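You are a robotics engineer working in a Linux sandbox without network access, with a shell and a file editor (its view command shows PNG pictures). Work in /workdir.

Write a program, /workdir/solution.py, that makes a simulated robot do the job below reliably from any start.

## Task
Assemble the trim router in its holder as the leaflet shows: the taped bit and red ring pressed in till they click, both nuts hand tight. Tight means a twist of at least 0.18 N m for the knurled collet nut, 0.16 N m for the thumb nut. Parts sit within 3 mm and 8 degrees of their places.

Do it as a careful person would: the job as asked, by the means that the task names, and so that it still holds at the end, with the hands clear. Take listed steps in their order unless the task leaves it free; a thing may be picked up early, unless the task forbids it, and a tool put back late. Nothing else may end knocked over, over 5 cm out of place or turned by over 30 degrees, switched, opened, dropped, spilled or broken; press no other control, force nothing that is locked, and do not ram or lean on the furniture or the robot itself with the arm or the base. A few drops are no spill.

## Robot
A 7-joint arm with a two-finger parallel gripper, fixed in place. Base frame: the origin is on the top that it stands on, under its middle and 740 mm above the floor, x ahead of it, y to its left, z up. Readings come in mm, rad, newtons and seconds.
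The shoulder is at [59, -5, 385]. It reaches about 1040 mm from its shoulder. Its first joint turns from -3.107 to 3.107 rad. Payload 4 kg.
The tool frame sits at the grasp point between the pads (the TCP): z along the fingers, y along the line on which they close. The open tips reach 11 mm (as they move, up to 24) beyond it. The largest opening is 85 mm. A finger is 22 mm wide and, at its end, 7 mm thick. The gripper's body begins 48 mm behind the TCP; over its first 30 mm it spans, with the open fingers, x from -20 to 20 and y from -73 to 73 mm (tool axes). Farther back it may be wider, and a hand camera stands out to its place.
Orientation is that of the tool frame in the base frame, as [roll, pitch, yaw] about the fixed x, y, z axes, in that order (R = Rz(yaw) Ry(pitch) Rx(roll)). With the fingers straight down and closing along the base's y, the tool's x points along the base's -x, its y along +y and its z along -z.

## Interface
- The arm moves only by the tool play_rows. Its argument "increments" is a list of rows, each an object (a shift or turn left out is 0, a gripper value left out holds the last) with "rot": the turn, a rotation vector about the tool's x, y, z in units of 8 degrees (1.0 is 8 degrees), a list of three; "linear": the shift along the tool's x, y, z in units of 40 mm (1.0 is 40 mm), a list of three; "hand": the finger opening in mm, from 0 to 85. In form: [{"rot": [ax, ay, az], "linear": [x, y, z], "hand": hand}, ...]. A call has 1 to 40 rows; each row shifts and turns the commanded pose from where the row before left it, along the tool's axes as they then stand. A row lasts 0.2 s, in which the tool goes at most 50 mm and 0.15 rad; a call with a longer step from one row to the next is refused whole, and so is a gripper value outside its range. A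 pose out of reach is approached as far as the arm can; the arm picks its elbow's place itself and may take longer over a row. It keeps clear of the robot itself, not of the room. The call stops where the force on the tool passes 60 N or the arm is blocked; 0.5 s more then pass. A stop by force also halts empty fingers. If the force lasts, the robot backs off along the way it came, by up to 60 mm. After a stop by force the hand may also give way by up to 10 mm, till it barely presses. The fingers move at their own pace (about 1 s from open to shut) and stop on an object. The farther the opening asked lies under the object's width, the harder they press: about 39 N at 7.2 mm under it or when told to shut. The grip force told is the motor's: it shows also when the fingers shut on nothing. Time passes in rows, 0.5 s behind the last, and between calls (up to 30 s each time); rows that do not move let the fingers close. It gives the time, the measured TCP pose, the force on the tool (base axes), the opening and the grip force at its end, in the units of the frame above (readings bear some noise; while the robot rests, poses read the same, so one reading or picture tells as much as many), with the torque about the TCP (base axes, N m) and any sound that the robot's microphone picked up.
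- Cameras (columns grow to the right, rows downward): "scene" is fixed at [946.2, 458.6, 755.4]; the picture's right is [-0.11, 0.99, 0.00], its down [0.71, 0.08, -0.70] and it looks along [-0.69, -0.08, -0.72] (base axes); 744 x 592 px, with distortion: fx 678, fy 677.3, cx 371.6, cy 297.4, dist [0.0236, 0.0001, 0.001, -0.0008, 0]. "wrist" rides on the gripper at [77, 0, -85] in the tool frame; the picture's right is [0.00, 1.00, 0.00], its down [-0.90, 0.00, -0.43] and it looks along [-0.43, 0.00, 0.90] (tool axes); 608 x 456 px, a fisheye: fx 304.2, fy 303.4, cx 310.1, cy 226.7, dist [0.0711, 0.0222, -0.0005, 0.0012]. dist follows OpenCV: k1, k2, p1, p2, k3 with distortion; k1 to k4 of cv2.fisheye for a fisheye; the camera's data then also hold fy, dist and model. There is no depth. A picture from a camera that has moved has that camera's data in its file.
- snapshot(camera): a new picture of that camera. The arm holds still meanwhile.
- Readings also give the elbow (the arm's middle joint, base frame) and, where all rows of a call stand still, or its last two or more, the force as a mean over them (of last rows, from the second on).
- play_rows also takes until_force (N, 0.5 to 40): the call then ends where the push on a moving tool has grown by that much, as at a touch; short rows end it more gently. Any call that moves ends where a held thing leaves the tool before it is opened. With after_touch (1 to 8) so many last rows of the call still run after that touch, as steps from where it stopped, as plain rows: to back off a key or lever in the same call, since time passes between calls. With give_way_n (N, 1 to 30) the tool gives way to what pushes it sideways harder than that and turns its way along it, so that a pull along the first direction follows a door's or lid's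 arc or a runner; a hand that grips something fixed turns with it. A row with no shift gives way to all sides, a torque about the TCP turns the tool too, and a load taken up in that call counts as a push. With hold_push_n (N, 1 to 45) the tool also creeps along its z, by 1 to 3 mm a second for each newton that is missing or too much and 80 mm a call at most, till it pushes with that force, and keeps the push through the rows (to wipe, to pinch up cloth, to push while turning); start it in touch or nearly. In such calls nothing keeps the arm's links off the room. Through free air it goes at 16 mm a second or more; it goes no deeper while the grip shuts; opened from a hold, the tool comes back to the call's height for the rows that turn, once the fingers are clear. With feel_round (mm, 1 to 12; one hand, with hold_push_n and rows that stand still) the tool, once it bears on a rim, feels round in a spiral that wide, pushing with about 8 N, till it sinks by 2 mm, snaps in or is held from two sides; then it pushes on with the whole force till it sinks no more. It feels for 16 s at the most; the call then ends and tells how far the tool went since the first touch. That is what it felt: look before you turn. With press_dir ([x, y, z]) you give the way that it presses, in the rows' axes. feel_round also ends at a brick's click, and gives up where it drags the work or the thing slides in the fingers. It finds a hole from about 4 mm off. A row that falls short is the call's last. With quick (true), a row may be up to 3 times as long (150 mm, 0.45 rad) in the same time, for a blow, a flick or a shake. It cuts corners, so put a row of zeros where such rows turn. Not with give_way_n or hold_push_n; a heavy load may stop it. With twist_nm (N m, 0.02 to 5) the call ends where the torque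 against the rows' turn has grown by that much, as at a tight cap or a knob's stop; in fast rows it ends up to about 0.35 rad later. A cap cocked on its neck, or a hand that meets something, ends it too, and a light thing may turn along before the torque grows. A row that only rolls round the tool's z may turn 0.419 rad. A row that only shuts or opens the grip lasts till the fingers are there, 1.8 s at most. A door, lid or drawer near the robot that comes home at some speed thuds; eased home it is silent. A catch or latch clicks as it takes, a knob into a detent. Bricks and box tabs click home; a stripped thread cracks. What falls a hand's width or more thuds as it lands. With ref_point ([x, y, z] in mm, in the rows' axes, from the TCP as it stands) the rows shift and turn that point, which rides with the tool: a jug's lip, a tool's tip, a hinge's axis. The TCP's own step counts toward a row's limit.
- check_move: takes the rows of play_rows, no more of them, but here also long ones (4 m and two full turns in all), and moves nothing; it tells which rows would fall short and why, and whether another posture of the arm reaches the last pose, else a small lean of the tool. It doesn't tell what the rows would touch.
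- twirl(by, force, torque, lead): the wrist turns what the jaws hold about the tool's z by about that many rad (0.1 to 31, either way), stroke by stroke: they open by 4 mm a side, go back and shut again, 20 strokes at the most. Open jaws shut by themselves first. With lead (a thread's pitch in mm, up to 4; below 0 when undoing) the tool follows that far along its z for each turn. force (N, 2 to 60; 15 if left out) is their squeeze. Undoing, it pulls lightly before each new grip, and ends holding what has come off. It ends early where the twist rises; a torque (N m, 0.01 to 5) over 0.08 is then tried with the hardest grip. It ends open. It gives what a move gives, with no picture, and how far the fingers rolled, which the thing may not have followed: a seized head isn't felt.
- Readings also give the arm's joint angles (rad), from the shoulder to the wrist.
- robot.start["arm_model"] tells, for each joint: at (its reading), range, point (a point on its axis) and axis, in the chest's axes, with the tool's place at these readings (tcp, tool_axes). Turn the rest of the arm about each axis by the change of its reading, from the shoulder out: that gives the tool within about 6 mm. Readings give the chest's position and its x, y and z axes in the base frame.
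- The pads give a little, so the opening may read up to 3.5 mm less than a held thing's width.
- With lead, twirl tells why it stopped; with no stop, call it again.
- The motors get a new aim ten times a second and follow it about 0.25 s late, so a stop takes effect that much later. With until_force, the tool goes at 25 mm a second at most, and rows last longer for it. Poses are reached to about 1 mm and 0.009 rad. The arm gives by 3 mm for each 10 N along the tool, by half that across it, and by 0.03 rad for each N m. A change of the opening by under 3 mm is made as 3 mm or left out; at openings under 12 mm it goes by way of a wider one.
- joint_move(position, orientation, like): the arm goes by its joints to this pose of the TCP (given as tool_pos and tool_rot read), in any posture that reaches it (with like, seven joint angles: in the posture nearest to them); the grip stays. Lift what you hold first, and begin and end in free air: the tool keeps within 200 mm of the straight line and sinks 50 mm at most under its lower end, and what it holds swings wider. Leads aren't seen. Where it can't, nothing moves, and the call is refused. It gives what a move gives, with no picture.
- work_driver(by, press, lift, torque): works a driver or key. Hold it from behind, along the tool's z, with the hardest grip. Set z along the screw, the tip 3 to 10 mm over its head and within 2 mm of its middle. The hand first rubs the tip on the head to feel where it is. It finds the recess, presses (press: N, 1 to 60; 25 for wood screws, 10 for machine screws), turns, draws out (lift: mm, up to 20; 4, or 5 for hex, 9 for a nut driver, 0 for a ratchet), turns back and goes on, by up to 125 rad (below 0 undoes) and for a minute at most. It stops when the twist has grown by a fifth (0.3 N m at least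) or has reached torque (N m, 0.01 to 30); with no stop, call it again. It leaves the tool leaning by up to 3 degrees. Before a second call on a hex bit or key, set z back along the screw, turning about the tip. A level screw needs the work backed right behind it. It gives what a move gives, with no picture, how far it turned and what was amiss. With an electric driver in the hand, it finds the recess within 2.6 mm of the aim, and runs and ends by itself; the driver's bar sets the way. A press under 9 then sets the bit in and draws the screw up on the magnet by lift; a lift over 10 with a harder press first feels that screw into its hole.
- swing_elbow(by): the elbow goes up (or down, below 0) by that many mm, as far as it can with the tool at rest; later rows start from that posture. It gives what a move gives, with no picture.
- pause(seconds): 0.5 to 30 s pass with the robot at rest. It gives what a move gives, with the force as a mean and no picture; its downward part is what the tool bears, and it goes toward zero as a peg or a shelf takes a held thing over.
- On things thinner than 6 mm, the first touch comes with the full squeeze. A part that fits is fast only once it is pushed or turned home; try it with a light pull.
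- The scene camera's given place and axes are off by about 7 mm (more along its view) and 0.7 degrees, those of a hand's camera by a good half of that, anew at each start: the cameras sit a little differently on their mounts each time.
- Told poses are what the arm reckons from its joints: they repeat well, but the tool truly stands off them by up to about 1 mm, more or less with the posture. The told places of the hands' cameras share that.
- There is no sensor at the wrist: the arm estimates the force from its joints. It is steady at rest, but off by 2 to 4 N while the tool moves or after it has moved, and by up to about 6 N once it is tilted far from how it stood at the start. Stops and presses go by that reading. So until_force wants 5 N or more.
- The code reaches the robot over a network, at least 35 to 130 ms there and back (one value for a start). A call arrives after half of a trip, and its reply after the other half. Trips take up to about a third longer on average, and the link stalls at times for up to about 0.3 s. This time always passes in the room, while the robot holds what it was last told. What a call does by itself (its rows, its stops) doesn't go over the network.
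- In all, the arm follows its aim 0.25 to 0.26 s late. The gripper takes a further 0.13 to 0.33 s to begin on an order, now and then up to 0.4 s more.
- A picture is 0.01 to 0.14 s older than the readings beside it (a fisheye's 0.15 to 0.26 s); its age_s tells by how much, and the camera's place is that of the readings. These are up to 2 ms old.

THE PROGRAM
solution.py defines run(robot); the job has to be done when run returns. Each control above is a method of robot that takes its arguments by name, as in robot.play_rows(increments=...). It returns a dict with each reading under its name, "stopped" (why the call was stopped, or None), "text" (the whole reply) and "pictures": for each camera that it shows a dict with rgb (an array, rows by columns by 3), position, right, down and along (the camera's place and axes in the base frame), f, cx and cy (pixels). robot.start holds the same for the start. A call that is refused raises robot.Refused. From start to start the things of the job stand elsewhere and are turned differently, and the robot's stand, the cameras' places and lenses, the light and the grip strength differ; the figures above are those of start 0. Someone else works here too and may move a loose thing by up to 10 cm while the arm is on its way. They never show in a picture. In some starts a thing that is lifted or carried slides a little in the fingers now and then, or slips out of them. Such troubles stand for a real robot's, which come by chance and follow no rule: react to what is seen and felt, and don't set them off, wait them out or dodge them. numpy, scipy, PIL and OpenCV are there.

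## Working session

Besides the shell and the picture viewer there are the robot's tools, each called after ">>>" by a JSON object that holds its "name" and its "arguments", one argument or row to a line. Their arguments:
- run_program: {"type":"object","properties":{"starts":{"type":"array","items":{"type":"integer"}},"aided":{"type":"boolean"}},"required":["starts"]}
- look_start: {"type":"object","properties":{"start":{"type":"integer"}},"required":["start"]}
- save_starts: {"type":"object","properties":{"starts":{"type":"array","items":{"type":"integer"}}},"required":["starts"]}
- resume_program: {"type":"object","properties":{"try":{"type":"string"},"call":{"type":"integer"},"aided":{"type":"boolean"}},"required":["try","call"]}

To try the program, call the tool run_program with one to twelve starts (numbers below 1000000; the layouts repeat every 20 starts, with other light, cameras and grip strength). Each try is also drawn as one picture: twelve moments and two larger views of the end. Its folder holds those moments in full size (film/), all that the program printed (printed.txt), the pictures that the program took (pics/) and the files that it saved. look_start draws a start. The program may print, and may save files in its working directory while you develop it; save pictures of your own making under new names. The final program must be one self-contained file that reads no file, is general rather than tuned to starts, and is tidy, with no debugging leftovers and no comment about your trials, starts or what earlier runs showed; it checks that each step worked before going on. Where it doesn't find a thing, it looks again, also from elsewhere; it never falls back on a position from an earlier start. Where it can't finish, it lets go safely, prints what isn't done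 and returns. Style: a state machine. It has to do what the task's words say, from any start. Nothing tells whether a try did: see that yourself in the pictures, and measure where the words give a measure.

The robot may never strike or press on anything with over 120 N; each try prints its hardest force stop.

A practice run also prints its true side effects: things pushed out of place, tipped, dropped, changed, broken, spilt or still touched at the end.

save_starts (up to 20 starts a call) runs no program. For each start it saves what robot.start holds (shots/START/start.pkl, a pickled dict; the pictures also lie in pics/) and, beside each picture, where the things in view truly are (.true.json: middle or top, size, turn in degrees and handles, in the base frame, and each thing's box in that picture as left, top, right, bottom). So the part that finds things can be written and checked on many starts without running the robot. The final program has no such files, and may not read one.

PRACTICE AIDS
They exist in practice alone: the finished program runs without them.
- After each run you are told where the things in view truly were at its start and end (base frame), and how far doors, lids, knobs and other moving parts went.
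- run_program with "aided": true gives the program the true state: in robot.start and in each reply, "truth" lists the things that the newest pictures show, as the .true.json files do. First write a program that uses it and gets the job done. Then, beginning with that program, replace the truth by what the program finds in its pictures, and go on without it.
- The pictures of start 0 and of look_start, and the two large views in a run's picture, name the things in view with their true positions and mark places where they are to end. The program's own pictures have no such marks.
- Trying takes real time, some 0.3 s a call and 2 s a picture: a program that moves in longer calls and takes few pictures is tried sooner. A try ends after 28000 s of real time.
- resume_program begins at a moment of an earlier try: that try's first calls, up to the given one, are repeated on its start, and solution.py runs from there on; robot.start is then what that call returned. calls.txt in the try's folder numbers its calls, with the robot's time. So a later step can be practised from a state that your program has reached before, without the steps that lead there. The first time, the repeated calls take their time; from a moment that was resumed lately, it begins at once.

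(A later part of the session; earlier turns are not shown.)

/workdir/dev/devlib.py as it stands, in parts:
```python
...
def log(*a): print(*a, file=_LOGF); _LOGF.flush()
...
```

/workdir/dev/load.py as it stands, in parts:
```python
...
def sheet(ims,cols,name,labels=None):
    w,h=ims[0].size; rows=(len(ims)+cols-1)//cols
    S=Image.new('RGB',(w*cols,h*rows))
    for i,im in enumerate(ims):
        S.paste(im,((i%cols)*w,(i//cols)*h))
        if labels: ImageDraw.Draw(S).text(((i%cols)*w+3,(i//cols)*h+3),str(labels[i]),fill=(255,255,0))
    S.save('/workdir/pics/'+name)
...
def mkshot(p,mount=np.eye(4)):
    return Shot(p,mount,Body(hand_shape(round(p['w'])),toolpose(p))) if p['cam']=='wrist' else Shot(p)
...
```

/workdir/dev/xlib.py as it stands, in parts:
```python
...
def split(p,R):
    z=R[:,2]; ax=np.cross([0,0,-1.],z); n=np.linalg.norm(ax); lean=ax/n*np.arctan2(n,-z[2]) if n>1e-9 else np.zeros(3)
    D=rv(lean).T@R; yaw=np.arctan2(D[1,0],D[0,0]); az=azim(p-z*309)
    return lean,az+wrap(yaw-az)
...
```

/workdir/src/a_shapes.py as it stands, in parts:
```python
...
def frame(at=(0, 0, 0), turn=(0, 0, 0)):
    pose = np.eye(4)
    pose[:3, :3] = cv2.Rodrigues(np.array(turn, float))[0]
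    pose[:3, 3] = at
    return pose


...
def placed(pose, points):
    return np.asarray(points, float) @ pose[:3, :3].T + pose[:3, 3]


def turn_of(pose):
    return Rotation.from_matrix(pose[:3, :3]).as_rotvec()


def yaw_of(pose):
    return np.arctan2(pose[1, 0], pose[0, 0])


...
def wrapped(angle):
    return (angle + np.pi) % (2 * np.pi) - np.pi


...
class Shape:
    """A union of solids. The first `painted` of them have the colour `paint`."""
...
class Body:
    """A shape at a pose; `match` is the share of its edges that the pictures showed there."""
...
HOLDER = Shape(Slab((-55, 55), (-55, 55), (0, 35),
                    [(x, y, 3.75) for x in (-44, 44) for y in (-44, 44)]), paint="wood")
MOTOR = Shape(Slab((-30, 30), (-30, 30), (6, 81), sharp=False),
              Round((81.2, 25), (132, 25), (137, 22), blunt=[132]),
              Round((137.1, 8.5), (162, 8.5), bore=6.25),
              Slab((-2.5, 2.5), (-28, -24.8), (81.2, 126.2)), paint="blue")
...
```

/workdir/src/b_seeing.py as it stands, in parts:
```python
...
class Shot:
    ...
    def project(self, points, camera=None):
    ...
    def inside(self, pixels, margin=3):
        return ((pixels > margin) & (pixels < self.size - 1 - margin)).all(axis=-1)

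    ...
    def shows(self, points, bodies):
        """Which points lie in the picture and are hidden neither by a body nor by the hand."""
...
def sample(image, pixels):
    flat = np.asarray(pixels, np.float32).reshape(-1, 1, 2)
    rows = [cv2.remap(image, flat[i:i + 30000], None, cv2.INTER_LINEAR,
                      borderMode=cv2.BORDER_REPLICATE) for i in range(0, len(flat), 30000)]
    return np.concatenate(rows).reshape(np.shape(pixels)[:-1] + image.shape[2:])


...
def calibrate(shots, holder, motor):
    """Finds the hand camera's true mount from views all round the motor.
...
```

>>> {"name": "run_program", "arguments": {
  "starts": [2,3,5,6,7,9,10,11,12,14,16,18],
  "aided": true
}}

```text
start 2: the program ran to its end; ended at 37 s after 20 calls; force stops 0; side effects: none; picture: runs/012_start2/film.png
truly, at the start (base frame, mm): brass collet middle [484.0, -267.0, 12.0], turned -44.0 degrees; depth collar middle [376.0, -191.0, 7.0], turned 35.0 degrees; trimmer base middle [589.0, -494.0, 59.0], turned 161.0 degrees; sole plate middle [402.0, -458.0, 19.0], turned -42.0 degrees; edge fence middle [562.0, -229.0, 7.0], turned 59.0 degrees; knurled collet nut middle [253.0, -386.0, 9.0], turned 97.0 degrees; taped groove bit middle [324.0, -263.0, 6.0], turned -58.0 degrees; insert ring middle [469.0, -518.0, 19.0], turned -42.0 degrees; thumb nut middle [335.0, -370.0, 8.0], turned -164.0 degrees; trimmer motor middle [428.0, -308.0, 84.0], turned -45.0 degrees; shank block middle [216.0, -251.0, 9.0], turned -45.0 degrees; leaflet middle [385.0, 70.0, 133.0], turned -45.0 degrees
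truly, at the end (base frame, mm): brass collet middle [484.0, -267.0, 12.0], turned -44.0 degrees; depth collar middle [376.0, -191.0, 7.0], turned 35.0 degrees; trimmer base middle [589.0, -494.0, 59.0], turned 161.0 degrees; sole plate middle [402.0, -458.0, 19.0], turned -42.0 degrees; edge fence middle [562.0, -229.0, 7.0], turned 59.0 degrees; knurled collet nut middle [253.0, -386.0, 9.0], turned 97.0 degrees; taped groove bit middle [324.0, -263.0, 6.0], turned -58.0 degrees; insert ring middle [469.0, -518.0, 19.0], turned -42.0 degrees; thumb nut middle [335.0, -370.0, 8.0], turned -164.0 degrees; trimmer motor middle [428.0, -308.0, 84.0], turned -45.0 degrees; ribbed rest middle [424.0, -478.0, 8.0], turned -42.0 degrees; shank block middle [216.0, -251.0, 9.0], turned -45.0 degrees; leaflet middle [385.0, 70.0, 133.0], turned -45.0 degrees

start 3: the program ran to its end; ended at 38 s after 20 calls; force stops 0; side effects: none; picture: runs/012_start3/film.png
truly, at the start (base frame, mm): brass collet middle [315.0, 200.0, 12.0], turned 0.0 degrees; depth collar middle [257.0, 350.0, 7.0], turned 98.0 degrees; trimmer base middle [432.0, 359.0, 59.0], turned -62.0 degrees; sole plate middle [574.0, 520.0, 19.0], turned 20.0 degrees; edge fence middle [430.0, 710.0, 7.0], turned -59.0 degrees; knurled collet nut middle [241.0, 512.0, 9.0], turned -42.0 degrees; taped groove bit middle [453.0, 454.0, 6.0], turned -163.0 degrees; insert ring middle [658.0, 551.0, 19.0], turned 20.0 degrees; thumb nut middle [476.0, 561.0, 8.0], turned -42.0 degrees; shank block middle [286.0, 251.0, 9.0], turned 45.0 degrees; trimmer motor middle [343.0, 463.0, 84.0], turned 45.0 degrees
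truly, at the end (base frame, mm): brass collet middle [315.0, 200.0, 12.0], turned 0.0 degrees; depth collar middle [257.0, 350.0, 7.0], turned 98.0 degrees; trimmer base middle [432.0, 359.0, 59.0], turned -62.0 degrees; sole plate middle [574.0, 520.0, 19.0], turned 20.0 degrees; edge fence middle [430.0, 710.0, 7.0], turned -59.0 degrees; knurled collet nut middle [241.0, 512.0, 9.0], turned -42.0 degrees; taped groove bit middle [453.0, 454.0, 6.0], turned -163.0 degrees; insert ring middle [658.0, 551.0, 19.0], turned 20.0 degrees; thumb nut middle [476.0, 561.0, 8.0], turned -42.0 degrees; trimmer motor middle [343.0, 463.0, 84.0], turned 45.0 degrees; shank block middle [286.0, 251.0, 9.0], turned 45.0 degrees; ribbed rest middle [602.0, 530.0, 8.0], turned 20.0 degrees; leaflet middle [-61.0, 401.0, 133.0], turned 45.0 degrees

start 5: the program ran to its end; ended at 39 s after 21 calls; force stops 0; side effects: none; picture: runs/012_start5/film.png
truly, at the start (base frame, mm): brass collet middle [532.0, -401.0, 12.0], turned -141.0 degrees; depth collar middle [282.0, -323.0, 7.0], turned 44.0 degrees; trimmer base middle [624.0, -398.0, 59.0], turned 150.0 degrees; sole plate middle [500.0, -463.0, 19.0], turned -60.0 degrees; edge fence middle [669.0, -273.0, 7.0], turned 70.0 degrees; knurled collet nut middle [426.0, -107.0, 9.0], turned 122.0 degrees; taped groove bit middle [360.0, -218.0, 6.0], turned -162.0 degrees; insert ring middle [544.0, -541.0, 19.0], turned -60.0 degrees; thumb nut middle [392.0, -150.0, 8.0], turned 103.0 degrees; trimmer motor middle [463.0, -272.0, 84.0], turned -45.0 degrees; ribbed rest middle [515.0, -489.0, 8.0], turned -60.0 degrees; shank block middle [251.0, -216.0, 9.0], turned -45.0 degrees; leaflet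 middle [525.0, 17.0, 133.0], turned -45.0 degrees
truly, at the end (base frame, mm): brass collet middle [532.0, -401.0, 12.0], turned -141.0 degrees; depth collar middle [282.0, -323.0, 7.0], turned 44.0 degrees; trimmer base middle [624.0, -398.0, 59.0], turned 150.0 degrees; sole plate middle [500.0, -463.0, 19.0], turned -60.0 degrees; edge fence middle [669.0, -273.0, 7.0], turned 70.0 degrees; knurled collet nut middle [426.0, -107.0, 9.0], turned 122.0 degrees; taped groove bit middle [360.0, -218.0, 6.0], turned -162.0 degrees; insert ring middle [544.0, -541.0, 19.0], turned -60.0 degrees; thumb nut middle [392.0, -150.0, 8.0], turned 103.0 degrees; trimmer motor middle [463.0, -272.0, 84.0], turned -45.0 degrees; shank block middle [251.0, -216.0, 9.0], turned -45.0 degrees; ribbed rest middle [515.0, -489.0, 8.0], turned -60.0 degrees; leaflet middle [525.0, 17.0, 133.0], turned -45.0 degrees

start 6: the program ran to its end; ended at 39 s after 21 calls; force stops 0; side effects: none; picture: runs/012_start6/film.png
truly, at the start (base frame, mm): brass collet middle [640.0, 49.0, 12.0], turned -33.0 degrees; depth collar middle [528.0, -59.0, 7.0], turned -164.0 degrees; trimmer base middle [638.0, 225.0, 59.0], turned 104.0 degrees; sole plate middle [749.0, -88.0, 19.0], turned -5.0 degrees; edge fence middle [892.0, 33.0, 7.0], turned 141.0 degrees; knurled collet nut middle [418.0, 110.0, 9.0], turned 95.0 degrees; taped groove bit middle [378.0, 55.0, 6.0], turned -113.0 degrees; insert ring middle [839.0, -96.0, 19.0], turned -5.0 degrees; thumb nut middle [693.0, -16.0, 8.0], turned -163.0 degrees; leaflet middle [281.0, 318.0, 133.0], turned -4.0 degrees
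truly, at the end (base frame, mm): brass collet middle [640.0, 49.0, 12.0], turned -33.0 degrees; depth collar middle [528.0, -59.0, 7.0], turned -164.0 degrees; trimmer base middle [638.0, 225.0, 59.0], turned 104.0 degrees; sole plate middle [749.0, -88.0, 19.0], turned -5.0 degrees; edge fence middle [892.0, 33.0, 7.0], turned 141.0 degrees; knurled collet nut middle [418.0, 110.0, 9.0], turned 95.0 degrees; taped groove bit middle [378.0, 55.0, 6.0], turned -113.0 degrees; insert ring middle [839.0, -96.0, 19.0], turned -5.0 degrees; thumb nut middle [693.0, -16.0, 8.0], turned -163.0 degrees; trimmer motor middle [570.0, 85.0, 84.0], turned 0.0 degrees; shank block middle [380.0, -25.0, 9.0], turned 0.0 degrees; ribbed rest middle [779.0, -91.0, 8.0], turned -5.0 degrees; leaflet middle [281.0, 318.0, 133.0], turned -4.0 degrees

start 7: the program ran to its end; ended at 38 s after 21 calls; force stops 0; side effects: none; picture: runs/012_start7/film.png
truly, at the start (base frame, mm): brass collet middle [289.0, -598.0, 12.0], turned 7.0 degrees; depth collar middle [277.0, -448.0, 7.0], turned 140.0 degrees; trimmer base middle [240.0, -242.0, 59.0], turned -138.0 degrees; sole plate middle [495.0, -555.0, 19.0], turned -36.0 degrees; edge fence middle [632.0, -425.0, 7.0], turned 100.0 degrees; knurled collet nut middle [486.0, -423.0, 9.0], turned -91.0 degrees; taped groove bit middle [168.0, -424.0, 6.0], turned -70.0 degrees; insert ring middle [568.0, -608.0, 19.0], turned -36.0 degrees; thumb nut middle [458.0, -672.0, 8.0], turned 94.0 degrees; trimmer motor middle [357.0, -378.0, 84.0], turned -45.0 degrees; shank block middle [145.0, -322.0, 9.0], turned -45.0 degrees; leaflet middle [325.0, -13.0, 133.0], turned -43.0 degrees
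truly, at the end (base frame, mm): brass collet middle [289.0, -598.0, 12.0], turned 7.0 degrees; depth collar middle [277.0, -448.0, 7.0], turned 140.0 degrees; trimmer base middle [240.0, -242.0, 59.0], turned -138.0 degrees; sole plate middle [495.0, -555.0, 19.0], turned -36.0 degrees; edge fence middle [632.0, -425.0, 7.0], turned 100.0 degrees; knurled collet nut middle [486.0, -423.0, 9.0], turned -91.0 degrees; taped groove bit middle [168.0, -424.0, 6.0], turned -70.0 degrees; insert ring middle [568.0, -608.0, 19.0], turned -36.0 degrees; thumb nut middle [458.0, -672.0, 8.0], turned 94.0 degrees; trimmer motor middle [357.0, -378.0, 84.0], turned -45.0 degrees; shank block middle [145.0, -322.0, 9.0], turned -45.0 degrees; ribbed rest middle [520.0, -573.0, 8.0], turned -36.0 degrees; leaflet middle [325.0, -13.0, 133.0], turned -43.0 degrees

start 9: the program ran to its end; ended at 38 s after 20 calls; force stops 0; side effects: none; picture: runs/012_start9/film.png
truly, at the start (base frame, mm): brass collet middle [199.0, 189.0, 12.0], turned 113.0 degrees; depth collar middle [448.0, 331.0, 7.0], turned -40.0 degrees; trimmer base middle [238.0, 546.0, 59.0], turned -11.0 degrees; sole plate middle [428.0, 430.0, 19.0], turned 48.0 degrees; edge fence middle [424.0, 703.0, 7.0], turned -93.0 degrees; knurled collet nut middle [113.0, 346.0, 9.0], turned -133.0 degrees; taped groove bit middle [192.0, 337.0, 6.0], turned -72.0 degrees; insert ring middle [488.0, 497.0, 19.0], turned 48.0 degrees; thumb nut middle [526.0, 374.0, 8.0], turned -1.0 degrees; trimmer motor middle [272.0, 392.0, 84.0], turned 45.0 degrees; shank block middle [172.0, 199.0, 9.0], turned 61.0 degrees; ribbed rest middle [448.0, 453.0, 8.0], turned 48.0 degrees; leaflet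 middle [-98.0, 367.0, 133.0], turned 45.0 degrees
truly, at the end (base frame, mm): brass collet middle [199.0, 189.0, 12.0], turned 113.0 degrees; depth collar middle [448.0, 331.0, 7.0], turned -40.0 degrees; trimmer base middle [238.0, 546.0, 59.0], turned -11.0 degrees; sole plate middle [428.0, 430.0, 19.0], turned 48.0 degrees; edge fence middle [424.0, 703.0, 7.0], turned -93.0 degrees; knurled collet nut middle [113.0, 346.0, 9.0], turned -133.0 degrees; taped groove bit middle [192.0, 337.0, 6.0], turned -72.0 degrees; insert ring middle [488.0, 497.0, 19.0], turned 48.0 degrees; thumb nut middle [526.0, 374.0, 8.0], turned -1.0 degrees; trimmer motor middle [272.0, 392.0, 84.0], turned 45.0 degrees; ribbed rest middle [448.0, 453.0, 8.0], turned 48.0 degrees; shank block middle [172.0, 199.0, 9.0], turned 61.0 degrees; leaflet middle [-98.0, 367.0, 133.0], turned 45.0 degrees

start 10: the program ran to its end; ended at 39 s after 20 calls; force stops 0; side effects: none; picture: runs/012_start10/film.png
truly, at the start (base frame, mm): brass collet middle [242.0, -261.0, 12.0], turned 177.0 degrees; depth collar middle [242.0, -225.0, 7.0], turned 167.0 degrees; trimmer base middle [608.0, -201.0, 59.0], turned -147.0 degrees; sole plate middle [449.0, -404.0, 19.0], turned -54.0 degrees; edge fence middle [470.0, -577.0, 7.0], turned -178.0 degrees; knurled collet nut middle [531.0, -336.0, 9.0], turned -49.0 degrees; taped groove bit middle [105.0, -321.0, 6.0], turned -161.0 degrees; insert ring middle [502.0, -477.0, 19.0], turned -54.0 degrees; thumb nut middle [198.0, -337.0, 8.0], turned 164.0 degrees; trimmer motor middle [357.0, -308.0, 84.0], turned -45.0 degrees; leaflet middle [344.0, 0.0, 133.0], turned -44.0 degrees; ribbed rest middle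 [467.0, -428.0, 8.0], turned -54.0 degrees
truly, at the end (base frame, mm): brass collet middle [242.0, -261.0, 12.0], turned 177.0 degrees; depth collar middle [242.0, -225.0, 7.0], turned 167.0 degrees; trimmer base middle [608.0, -201.0, 59.0], turned -147.0 degrees; sole plate middle [449.0, -404.0, 19.0], turned -54.0 degrees; edge fence middle [470.0, -577.0, 7.0], turned -178.0 degrees; knurled collet nut middle [531.0, -336.0, 9.0], turned -49.0 degrees; taped groove bit middle [105.0, -321.0, 6.0], turned -161.0 degrees; insert ring middle [502.0, -477.0, 19.0], turned -54.0 degrees; thumb nut middle [198.0, -337.0, 8.0], turned 164.0 degrees; trimmer motor middle [357.0, -308.0, 84.0], turned -45.0 degrees; ribbed rest middle [467.0, -428.0, 8.0], turned -54.0 degrees; shank block middle [145.0, -251.0, 9.0], turned -45.0 degrees; leaflet middle [344.0, 0.0, 133.0], turned -44.0 degrees

start 11: the program ran to its end; ended at 40 s after 21 calls; force stops 0; side effects: none; picture: runs/012_start11/film.png
truly, at the start (base frame, mm): brass collet middle [360.0, -196.0, 12.0], turned 147.0 degrees; depth collar middle [447.0, -49.0, 7.0], turned -3.0 degrees; trimmer base middle [748.0, 16.0, 59.0], turned 150.0 degrees; sole plate middle [763.0, -158.0, 19.0], turned -23.0 degrees; edge fence middle [878.0, 34.0, 7.0], turned -28.0 degrees; knurled collet nut middle [620.0, 83.0, 9.0], turned -103.0 degrees; taped groove bit middle [676.0, -158.0, 6.0], turned -34.0 degrees; insert ring middle [846.0, -193.0, 19.0], turned -23.0 degrees; thumb nut middle [615.0, -176.0, 8.0], turned 78.0 degrees; shank block middle [380.0, -125.0, 9.0], turned 0.0 degrees
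truly, at the end (base frame, mm): brass collet middle [360.0, -196.0, 12.0], turned 147.0 degrees; depth collar middle [447.0, -49.0, 7.0], turned -3.0 degrees; trimmer base middle [748.0, 16.0, 59.0], turned 150.0 degrees; sole plate middle [763.0, -158.0, 19.0], turned -23.0 degrees; edge fence middle [878.0, 34.0, 7.0], turned -28.0 degrees; knurled collet nut middle [620.0, 83.0, 9.0], turned -103.0 degrees; taped groove bit middle [676.0, -158.0, 6.0], turned -34.0 degrees; insert ring middle [846.0, -193.0, 19.0], turned -23.0 degrees; thumb nut middle [615.0, -176.0, 8.0], turned 78.0 degrees; trimmer motor middle [570.0, -15.0, 84.0], turned 0.0 degrees; shank block middle [380.0, -125.0, 9.0], turned 0.0 degrees; leaflet middle [350.0, 218.0, 133.0], turned 4.0 degrees; ribbed rest middle [790.0, -169.0, 8.0], turned -23.0 degrees

start 12: the program ran to its end; ended at 39 s after 21 calls; force stops 0; side effects: none; picture: runs/012_start12/film.png
truly, at the start (base frame, mm): brass collet middle [634.0, 203.0, 12.0], turned -135.0 degrees; depth collar middle [500.0, 157.0, 7.0], turned 35.0 degrees; trimmer base middle [708.0, 169.0, 59.0], turned -108.0 degrees; sole plate middle [733.0, -20.0, 19.0], turned 19.0 degrees; edge fence middle [711.0, 266.0, 7.0], turned 95.0 degrees; knurled collet nut middle [785.0, 120.0, 9.0], turned -170.0 degrees; taped groove bit middle [370.0, 188.0, 6.0], turned -120.0 degrees; insert ring middle [819.0, 8.0, 19.0], turned 19.0 degrees; thumb nut middle [578.0, 264.0, 8.0], turned -106.0 degrees; leaflet middle [288.0, 363.0, 133.0], turned -2.0 degrees
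truly, at the end (base frame, mm): brass collet middle [634.0, 203.0, 12.0], turned -135.0 degrees; depth collar middle [500.0, 157.0, 7.0], turned 35.0 degrees; trimmer base middle [708.0, 169.0, 59.0], turned -108.0 degrees; sole plate middle [733.0, -20.0, 19.0], turned 19.0 degrees; edge fence middle [711.0, 266.0, 7.0], turned 95.0 degrees; knurled collet nut middle [785.0, 120.0, 9.0], turned -170.0 degrees; taped groove bit middle [370.0, 188.0, 6.0], turned -120.0 degrees; insert ring middle [819.0, 8.0, 19.0], turned 19.0 degrees; thumb nut middle [578.0, 264.0, 8.0], turned -106.0 degrees; trimmer motor middle [620.0, 135.0, 84.0], turned 0.0 degrees; ribbed rest middle [762.0, -11.0, 8.0], turned 19.0 degrees; shank block middle [430.0, 25.0, 9.0], turned 0.0 degrees; leaflet middle [288.0, 363.0, 133.0], turned -2.0 degrees

start 14: the program ran to its end; ended at 38 s after 21 calls; force stops 0; side effects: none; picture: runs/012_start14/film.png
truly, at the start (base frame, mm): brass collet middle [568.0, 425.0, 12.0], turned -81.0 degrees; depth collar middle [196.0, 299.0, 7.0], turned 58.0 degrees; trimmer base middle [195.0, 643.0, 59.0], turned 17.0 degrees; sole plate middle [499.0, 502.0, 19.0], turned 23.0 degrees; edge fence middle [534.0, 718.0, 7.0], turned 135.0 degrees; knurled collet nut middle [436.0, 276.0, 9.0], turned -119.0 degrees; taped groove bit middle [413.0, 352.0, 6.0], turned -41.0 degrees; insert ring middle [581.0, 538.0, 19.0], turned 23.0 degrees; thumb nut middle [333.0, 580.0, 8.0], turned -169.0 degrees; trimmer motor middle [343.0, 463.0, 84.0], turned 45.0 degrees; leaflet middle [-29.0, 350.0, 133.0], turned 31.0 degrees; shank block middle [286.0, 251.0, 9.0], turned 45.0 degrees
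truly, at the end (base frame, mm): brass collet middle [568.0, 425.0, 12.0], turned -81.0 degrees; depth collar middle [196.0, 299.0, 7.0], turned 58.0 degrees; trimmer base middle [195.0, 643.0, 59.0], turned 17.0 degrees; sole plate middle [499.0, 502.0, 19.0], turned 23.0 degrees; edge fence middle [534.0, 718.0, 7.0], turned 135.0 degrees; knurled collet nut middle [436.0, 276.0, 9.0], turned -119.0 degrees; taped groove bit middle [413.0, 352.0, 6.0], turned -41.0 degrees; insert ring middle [581.0, 538.0, 19.0], turned 23.0 degrees; thumb nut middle [333.0, 580.0, 8.0], turned -169.0 degrees; trimmer motor middle [343.0, 463.0, 84.0], turned 45.0 degrees; ribbed rest middle [526.0, 514.0, 8.0], turned 23.0 degrees; shank block middle [286.0, 251.0, 9.0], turned 45.0 degrees; leaflet middle [-29.0, 350.0, 133.0], turned 31.0 degrees

start 16: the program ran to its end; ended at 39 s after 20 calls; force stops 0; side effects: none; picture: runs/012_start16/film.png
truly, at the start (base frame, mm): brass collet middle [298.0, -417.0, 12.0], turned -54.0 degrees; depth collar middle [212.0, -391.0, 7.0], turned -149.0 degrees; trimmer base middle [444.0, -336.0, 59.0], turned -142.0 degrees; sole plate middle [304.0, -516.0, 19.0], turned -49.0 degrees; edge fence middle [610.0, -412.0, 7.0], turned -54.0 degrees; knurled collet nut middle [222.0, -111.0, 9.0], turned -73.0 degrees; taped groove bit middle [197.0, -202.0, 6.0], turned -88.0 degrees; insert ring middle [363.0, -584.0, 19.0], turned -49.0 degrees; thumb nut middle [135.0, -350.0, 8.0], turned 166.0 degrees; leaflet middle [352.0, 40.0, 133.0], turned -45.0 degrees; trimmer motor middle [322.0, -272.0, 84.0], turned -45.0 degrees
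truly, at the end (base frame, mm): brass collet middle [298.0, -417.0, 12.0], turned -54.0 degrees; depth collar middle [212.0, -391.0, 7.0], turned -149.0 degrees; trimmer base middle [444.0, -336.0, 59.0], turned -142.0 degrees; sole plate middle [304.0, -516.0, 19.0], turned -49.0 degrees; edge fence middle [610.0, -412.0, 7.0], turned -54.0 degrees; knurled collet nut middle [222.0, -111.0, 9.0], turned -73.0 degrees; taped groove bit middle [197.0, -202.0, 6.0], turned -88.0 degrees; insert ring middle [363.0, -584.0, 19.0], turned -49.0 degrees; thumb nut middle [135.0, -350.0, 8.0], turned 166.0 degrees; trimmer motor middle [322.0, -272.0, 84.0], turned -45.0 degrees; shank block middle [110.0, -216.0, 9.0], turned -45.0 degrees; ribbed rest middle [323.0, -539.0, 8.0], turned -49.0 degrees; leaflet middle [352.0, 40.0, 133.0], turned -45.0 degrees

start 18: the program ran to its end; ended at 37 s after 20 calls; force stops 0; side effects: none; picture: runs/012_start18/film.png
truly, at the start (base frame, mm): brass collet middle [240.0, 591.0, 12.0], turned 167.0 degrees; depth collar middle [336.0, 299.0, 7.0], turned 6.0 degrees; trimmer base middle [345.0, 613.0, 59.0], turned -44.0 degrees; sole plate middle [494.0, 518.0, 19.0], turned 50.0 degrees; edge fence middle [456.0, 740.0, 7.0], turned -38.0 degrees; knurled collet nut middle [217.0, 326.0, 9.0], turned 109.0 degrees; taped groove bit middle [385.0, 489.0, 6.0], turned 51.0 degrees; insert ring middle [551.0, 587.0, 19.0], turned 50.0 degrees; thumb nut middle [415.0, 419.0, 8.0], turned -53.0 degrees; trimmer motor middle [272.0, 463.0, 84.0], turned 45.0 degrees; shank block middle [216.0, 251.0, 9.0], turned 45.0 degrees
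truly, at the end (base frame, mm): brass collet middle [240.0, 591.0, 12.0], turned 167.0 degrees; depth collar middle [336.0, 299.0, 7.0], turned 6.0 degrees; trimmer base middle [345.0, 613.0, 59.0], turned -44.0 degrees; sole plate middle [494.0, 518.0, 19.0], turned 50.0 degrees; edge fence middle [456.0, 740.0, 7.0], turned -38.0 degrees; knurled collet nut middle [217.0, 326.0, 9.0], turned 109.0 degrees; taped groove bit middle [385.0, 489.0, 6.0], turned 51.0 degrees; insert ring middle [551.0, 587.0, 19.0], turned 50.0 degrees; thumb nut middle [415.0, 419.0, 8.0], turned -53.0 degrees; trimmer motor middle [272.0, 463.0, 84.0], turned 45.0 degrees; shank block middle [216.0, 251.0, 9.0], turned 45.0 degrees; leaflet middle [-35.0, 356.0, 133.0], turned 34.0 degrees; ribbed rest middle [513.0, 541.0, 8.0], turned 50.0 degrees
```

```bash
cd /workdir/dev; cat > prep.py <<'E'
exec(open('load.py').read())
RIB=Shape(MOTOR.solids[3])
NAMES = {'collet': 'brass collet', 'collet nut': 'knurled collet nut', 'bit': 'taped groove bit', 'collar': 'depth collar', 'base': 'trimmer base', 'sole plate': 'sole plate', 'ring': 'insert ring', 'fence': 'edge fence', 'thumb nut': 'thumb nut', 'motor': 'trimmer motor', 'block': 'shank block', 'rest': 'ribbed rest', 'leaflet': 'leaflet'}
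D={}
for d in sorted(glob.glob('/workdir/runs/006_*')+glob.glob('/workdir/runs/012_*')+glob.glob('/workdir/runs/007_*')):
    S=pickle.load(open(d+'/shots.pkl','rb'))[:12]
    for p in S: p['rgb']=cv2.imdecode(p['rgb'],1)
    T={t['name']:t for p in S for t in p['truth']}; T={k:T.get(v) for k,v in NAMES.items()}
    m=T['motor']; p=frame((*m['centre'][:2],0),Z*np.radians(m['yaw']))
    sh=[mkshot(x) for x in S[2:]]; h,mo=Body(HOLDER,p),Body(MOTOR,p)
    mount=calibrate(sh,h,mo); s=int(d.split('start')[1])
    print(s,mount[:3,3],np.degrees(turn_of(mount)),h.pose[:2,3]-p[:2,3],round(np.degrees(wrapped(yaw_of(mo.pose)-yaw_of(p))),2),round(h.match,2),round(mo.match,2))
    D[s]=dict(S=S,T=T,mount=mount,holder=h.pose,motor=mo.pose)
pickle.dump(D,open('D.pkl','wb'))
E
python prep.py; cat > q5.py <<'E'
exec(open('load.py').read())
import matplotlib
E
python q5.py 2>&1 | tail -1
cat > q5.py <<'E'
exec(open('load.py').read())
D=pickle.load(open('D.pkl','rb'))
pts={'collet':[(4.9,0,23),(-4.9,0,23),(0,4.9,23),(0,0,14)],'collet nut':[(9,0,18),(-9,0,18)],'collar':[(27.5,0,13),(0,27.5,13)],'base':[(15,10,86),(15,-10,86)],'sole plate':[(15,10,22),(15,-10,22)],'ring':[(12,0,22),(-12,0,22)],'fence':[(0,10,14),(0,-33,14)],'thumb nut':[(8,0,16),(-8,0,16)],'block':[(0,0,18)],'motor':[(26,26,81),(-26,26,81),(26,-26,81)],'table':None}
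for n,P in pts.items():
    V=[]
    for s,d in D.items():
        for p in d['S'][2:]:
            sh=mkshot(p,d['mount']); med=np.median(sh.rgb[sh.hand_outline<.5],axis=0)
            t=d['T']['motor' if n=='table' else n]
            pose=frame((*t['centre'][:2],0),Z*np.radians(t['yaw']))
            W=placed(pose,P if P else [(x,y,0) for x in (-100,0,150,300) for y in (-200,-100,100)])
            m=d['motor']; ok=sh.shows(W,[Body(MOTOR,m),Body(HOLDER,m)] if n!='motor' else [Body(Shape(*MOTOR.solids[1:]),m)])
            if ok.any():
                c=np.log((sample(sh.rgb,sh.project(W[ok]))+8)/(med+8)); V+=list(np.c_[c.mean(1),c[:,0]-c[:,1],c[:,1]-c[:,2]])
    V=np.array(V); print(f'{n:11s}',len(V),*[np.percentile(V[:,i],[5,25,50,75,95]) for i in range(3)])
E
python q5.py
```

```text
0 [0.92 2.38 8.53] [0.19 0.46 0.34] [0.71 0.19] 0.32 0.85 0.81
1 [-1.67 -0.49 -8.64] [-0.07  0.31 -0.13] [-0.43 -0.34] -0.13 0.88 0.78
13 [-1.61  1.55 -8.68] [-0.32  0.25 -0.23] [1.27 0.92] 0.01 0.87 0.79
4 [ 0.84 -0.31  0.89] [-0.21  0.12  0.37] [-0.84 -0.21] -0.16 0.82 0.76
8 [-1.1   0.45  8.52] [ 0.02  0.28 -0.33] [-0.12 -0.25] -0.14 0.85 0.79
10 [1.36 1.42 6.92] [-0.06  0.04 -0.09] [0.01 0.25] -0.13 0.92 0.81
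11 [1.09 1.93 6.32] [-0.39  0.14  0.23] [0.46 0.22] 0.18 0.86 0.79
12 [ 3.16 -0.82  4.12] [ 0.04 -0.09  0.21] [0.51 0.18] 0.15 0.75 0.79
14 [ 2.04 -2.61  1.11] [-0.05  0.03 -0.35] [ 0.06 -0.31] 0.0 0.73 0.7
16 [-4.34 -2.27 -1.99] [0.02 0.09 0.26] [-1.42 -0.28] -0.4 0.9 0.81
18 [ 0.86  1.37 -3.87] [-0.33 -0.27 -0.48] [-0.54  0.74] 0.16 0.83 0.75
2 [ 0.01  2.48 -0.14] [ 0.08  0.49 -0.47] [-1.02  0.25] -0.17 0.82 0.7
3 [-2.49 -4.69 -4.87] [-0.25  0.19 -0.39] [0.69 0.93] -0.02 0.81 0.76
5 [ 0.35 -0.52 -2.11] [ 0.06  0.3  -0.13] [ 0.61 -1.96] -0.0 0.86 0.79
6 [-1.3   0.06  1.56] [-0.17 -0.11 -0.28] [-0.15 -0.17] 0.04 0.84 0.8
7 [-2.91 -5.32  3.05] [-0.02  0.39  0.16] [-0.64 -0.42] -0.12 0.86 0.81
9 [-3.97 -1.4  -6.05] [-0.16  0.24  0.03] [-0.59  0.06] 0.03 0.81 0.76
ModuleNotFoundError: No module named 'matplotlib'
collet      581 [-1.11 -0.74 -0.52 -0.21  0.16] [0.02 0.07 0.13 0.18 0.25] [0.1  0.22 0.38 0.59 0.8 ]
collet nut  299 [-1.37 -1.24 -1.11 -0.9  -0.41] [-0.09 -0.05 -0.04 -0.02 -0.  ] [-0.21 -0.16 -0.13 -0.1  -0.05]
collar      291 [-0.56 -0.42 -0.34 -0.22 -0.06] [0.22 0.32 0.37 0.4  0.44] [0.12 0.24 0.33 0.42 0.53]
base        261 [-0.38 -0.25 -0.18 -0.08  0.19] [-0.1  -0.08 -0.07 -0.06 -0.06] [-0.18 -0.16 -0.14 -0.13 -0.1 ]
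sole plate  288 [-0.97 -0.82 -0.67 -0.53 -0.4 ] [-0.1  -0.07 -0.06 -0.05 -0.03] [-0.22 -0.17 -0.16 -0.14 -0.11]
ring        239 [-0.68 -0.53 -0.42 -0.23  0.02] [0.29 0.47 0.64 0.76 0.83] [-0.11 -0.06 -0.02  0.02  0.06]
fence       258 [-0.2  -0.11 -0.06  0.05  0.36] [-0.08 -0.07 -0.06 -0.05 -0.04] [-0.16 -0.13 -0.11 -0.1  -0.08]
thumb nut   290 [-0.7  -0.52 -0.36 -0.06  0.41] [-0.01  0.15  0.18  0.19  0.2 ] [0.36 0.64 0.69 0.74 0.79]
block       147 [-0.25 -0.23 -0.19 -0.16 -0.1 ] [0.14 0.16 0.17 0.18 0.19] [0.12 0.15 0.17 0.18 0.2 ]
motor       387 [-1.22 -0.88 -0.67 -0.42 -0.21] [-0.42 -0.23  0.01  0.08  0.14] [-0.33 -0.22 -0.04  0.04  0.14]
table       1627 [-0.75 -0.03  0.07  0.14  0.21] [-0.05 -0.01 -0.    0.    0.03] [-0.11 -0.02 -0.01  0.01  0.03]
```

```bash
cd /workdir/dev; cat > q6.py <<'E'
exec(open('load.py').read())
D=pickle.load(open('D.pkl','rb'))
xs=np.arange(-560,460,3.); ys=np.arange(450,-300,-3.)
G=np.stack([*np.meshgrid(xs,ys),np.zeros((len(ys),len(xs)))],-1)
ims=[]
for s in (0,1,4,7,8,12,14,16,18,5,9,10):
    d=D[s]; W=placed(d['holder'],G); num=0;den=0
    for p in d['S'][2:]:
        sh=mkshot(p,d['mount']); med=np.median(sh.rgb[sh.hand_outline<.5],axis=0)
        c=np.log((cv2.GaussianBlur(sh.rgb,(0,0),1.2)+8)/(med+8)); rg,gb=c[...,0]-c[...,1],c[...,1]-c[...,2]
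        uv=sh.project(W); ok=sh.inside(uv)&(sample(sh.hand_outline,uv)<.5)
        v=sample(np.dstack([rg,gb,c.mean(2)]).astype(np.float32),uv)
        num=num+v*ok[...,None]; den=den+ok[...,None]
    v=num/np.maximum(den,1)
    ims.append(Image.fromarray(np.clip(np.dstack([128+v[...,0]*1500,128+v[...,2]*200,128-v[...,1]*1500]),0,255).astype(np.uint8)))
sheet(ims,4,'tmp.png')
E
python q6.py
```

```text
(no output)
```

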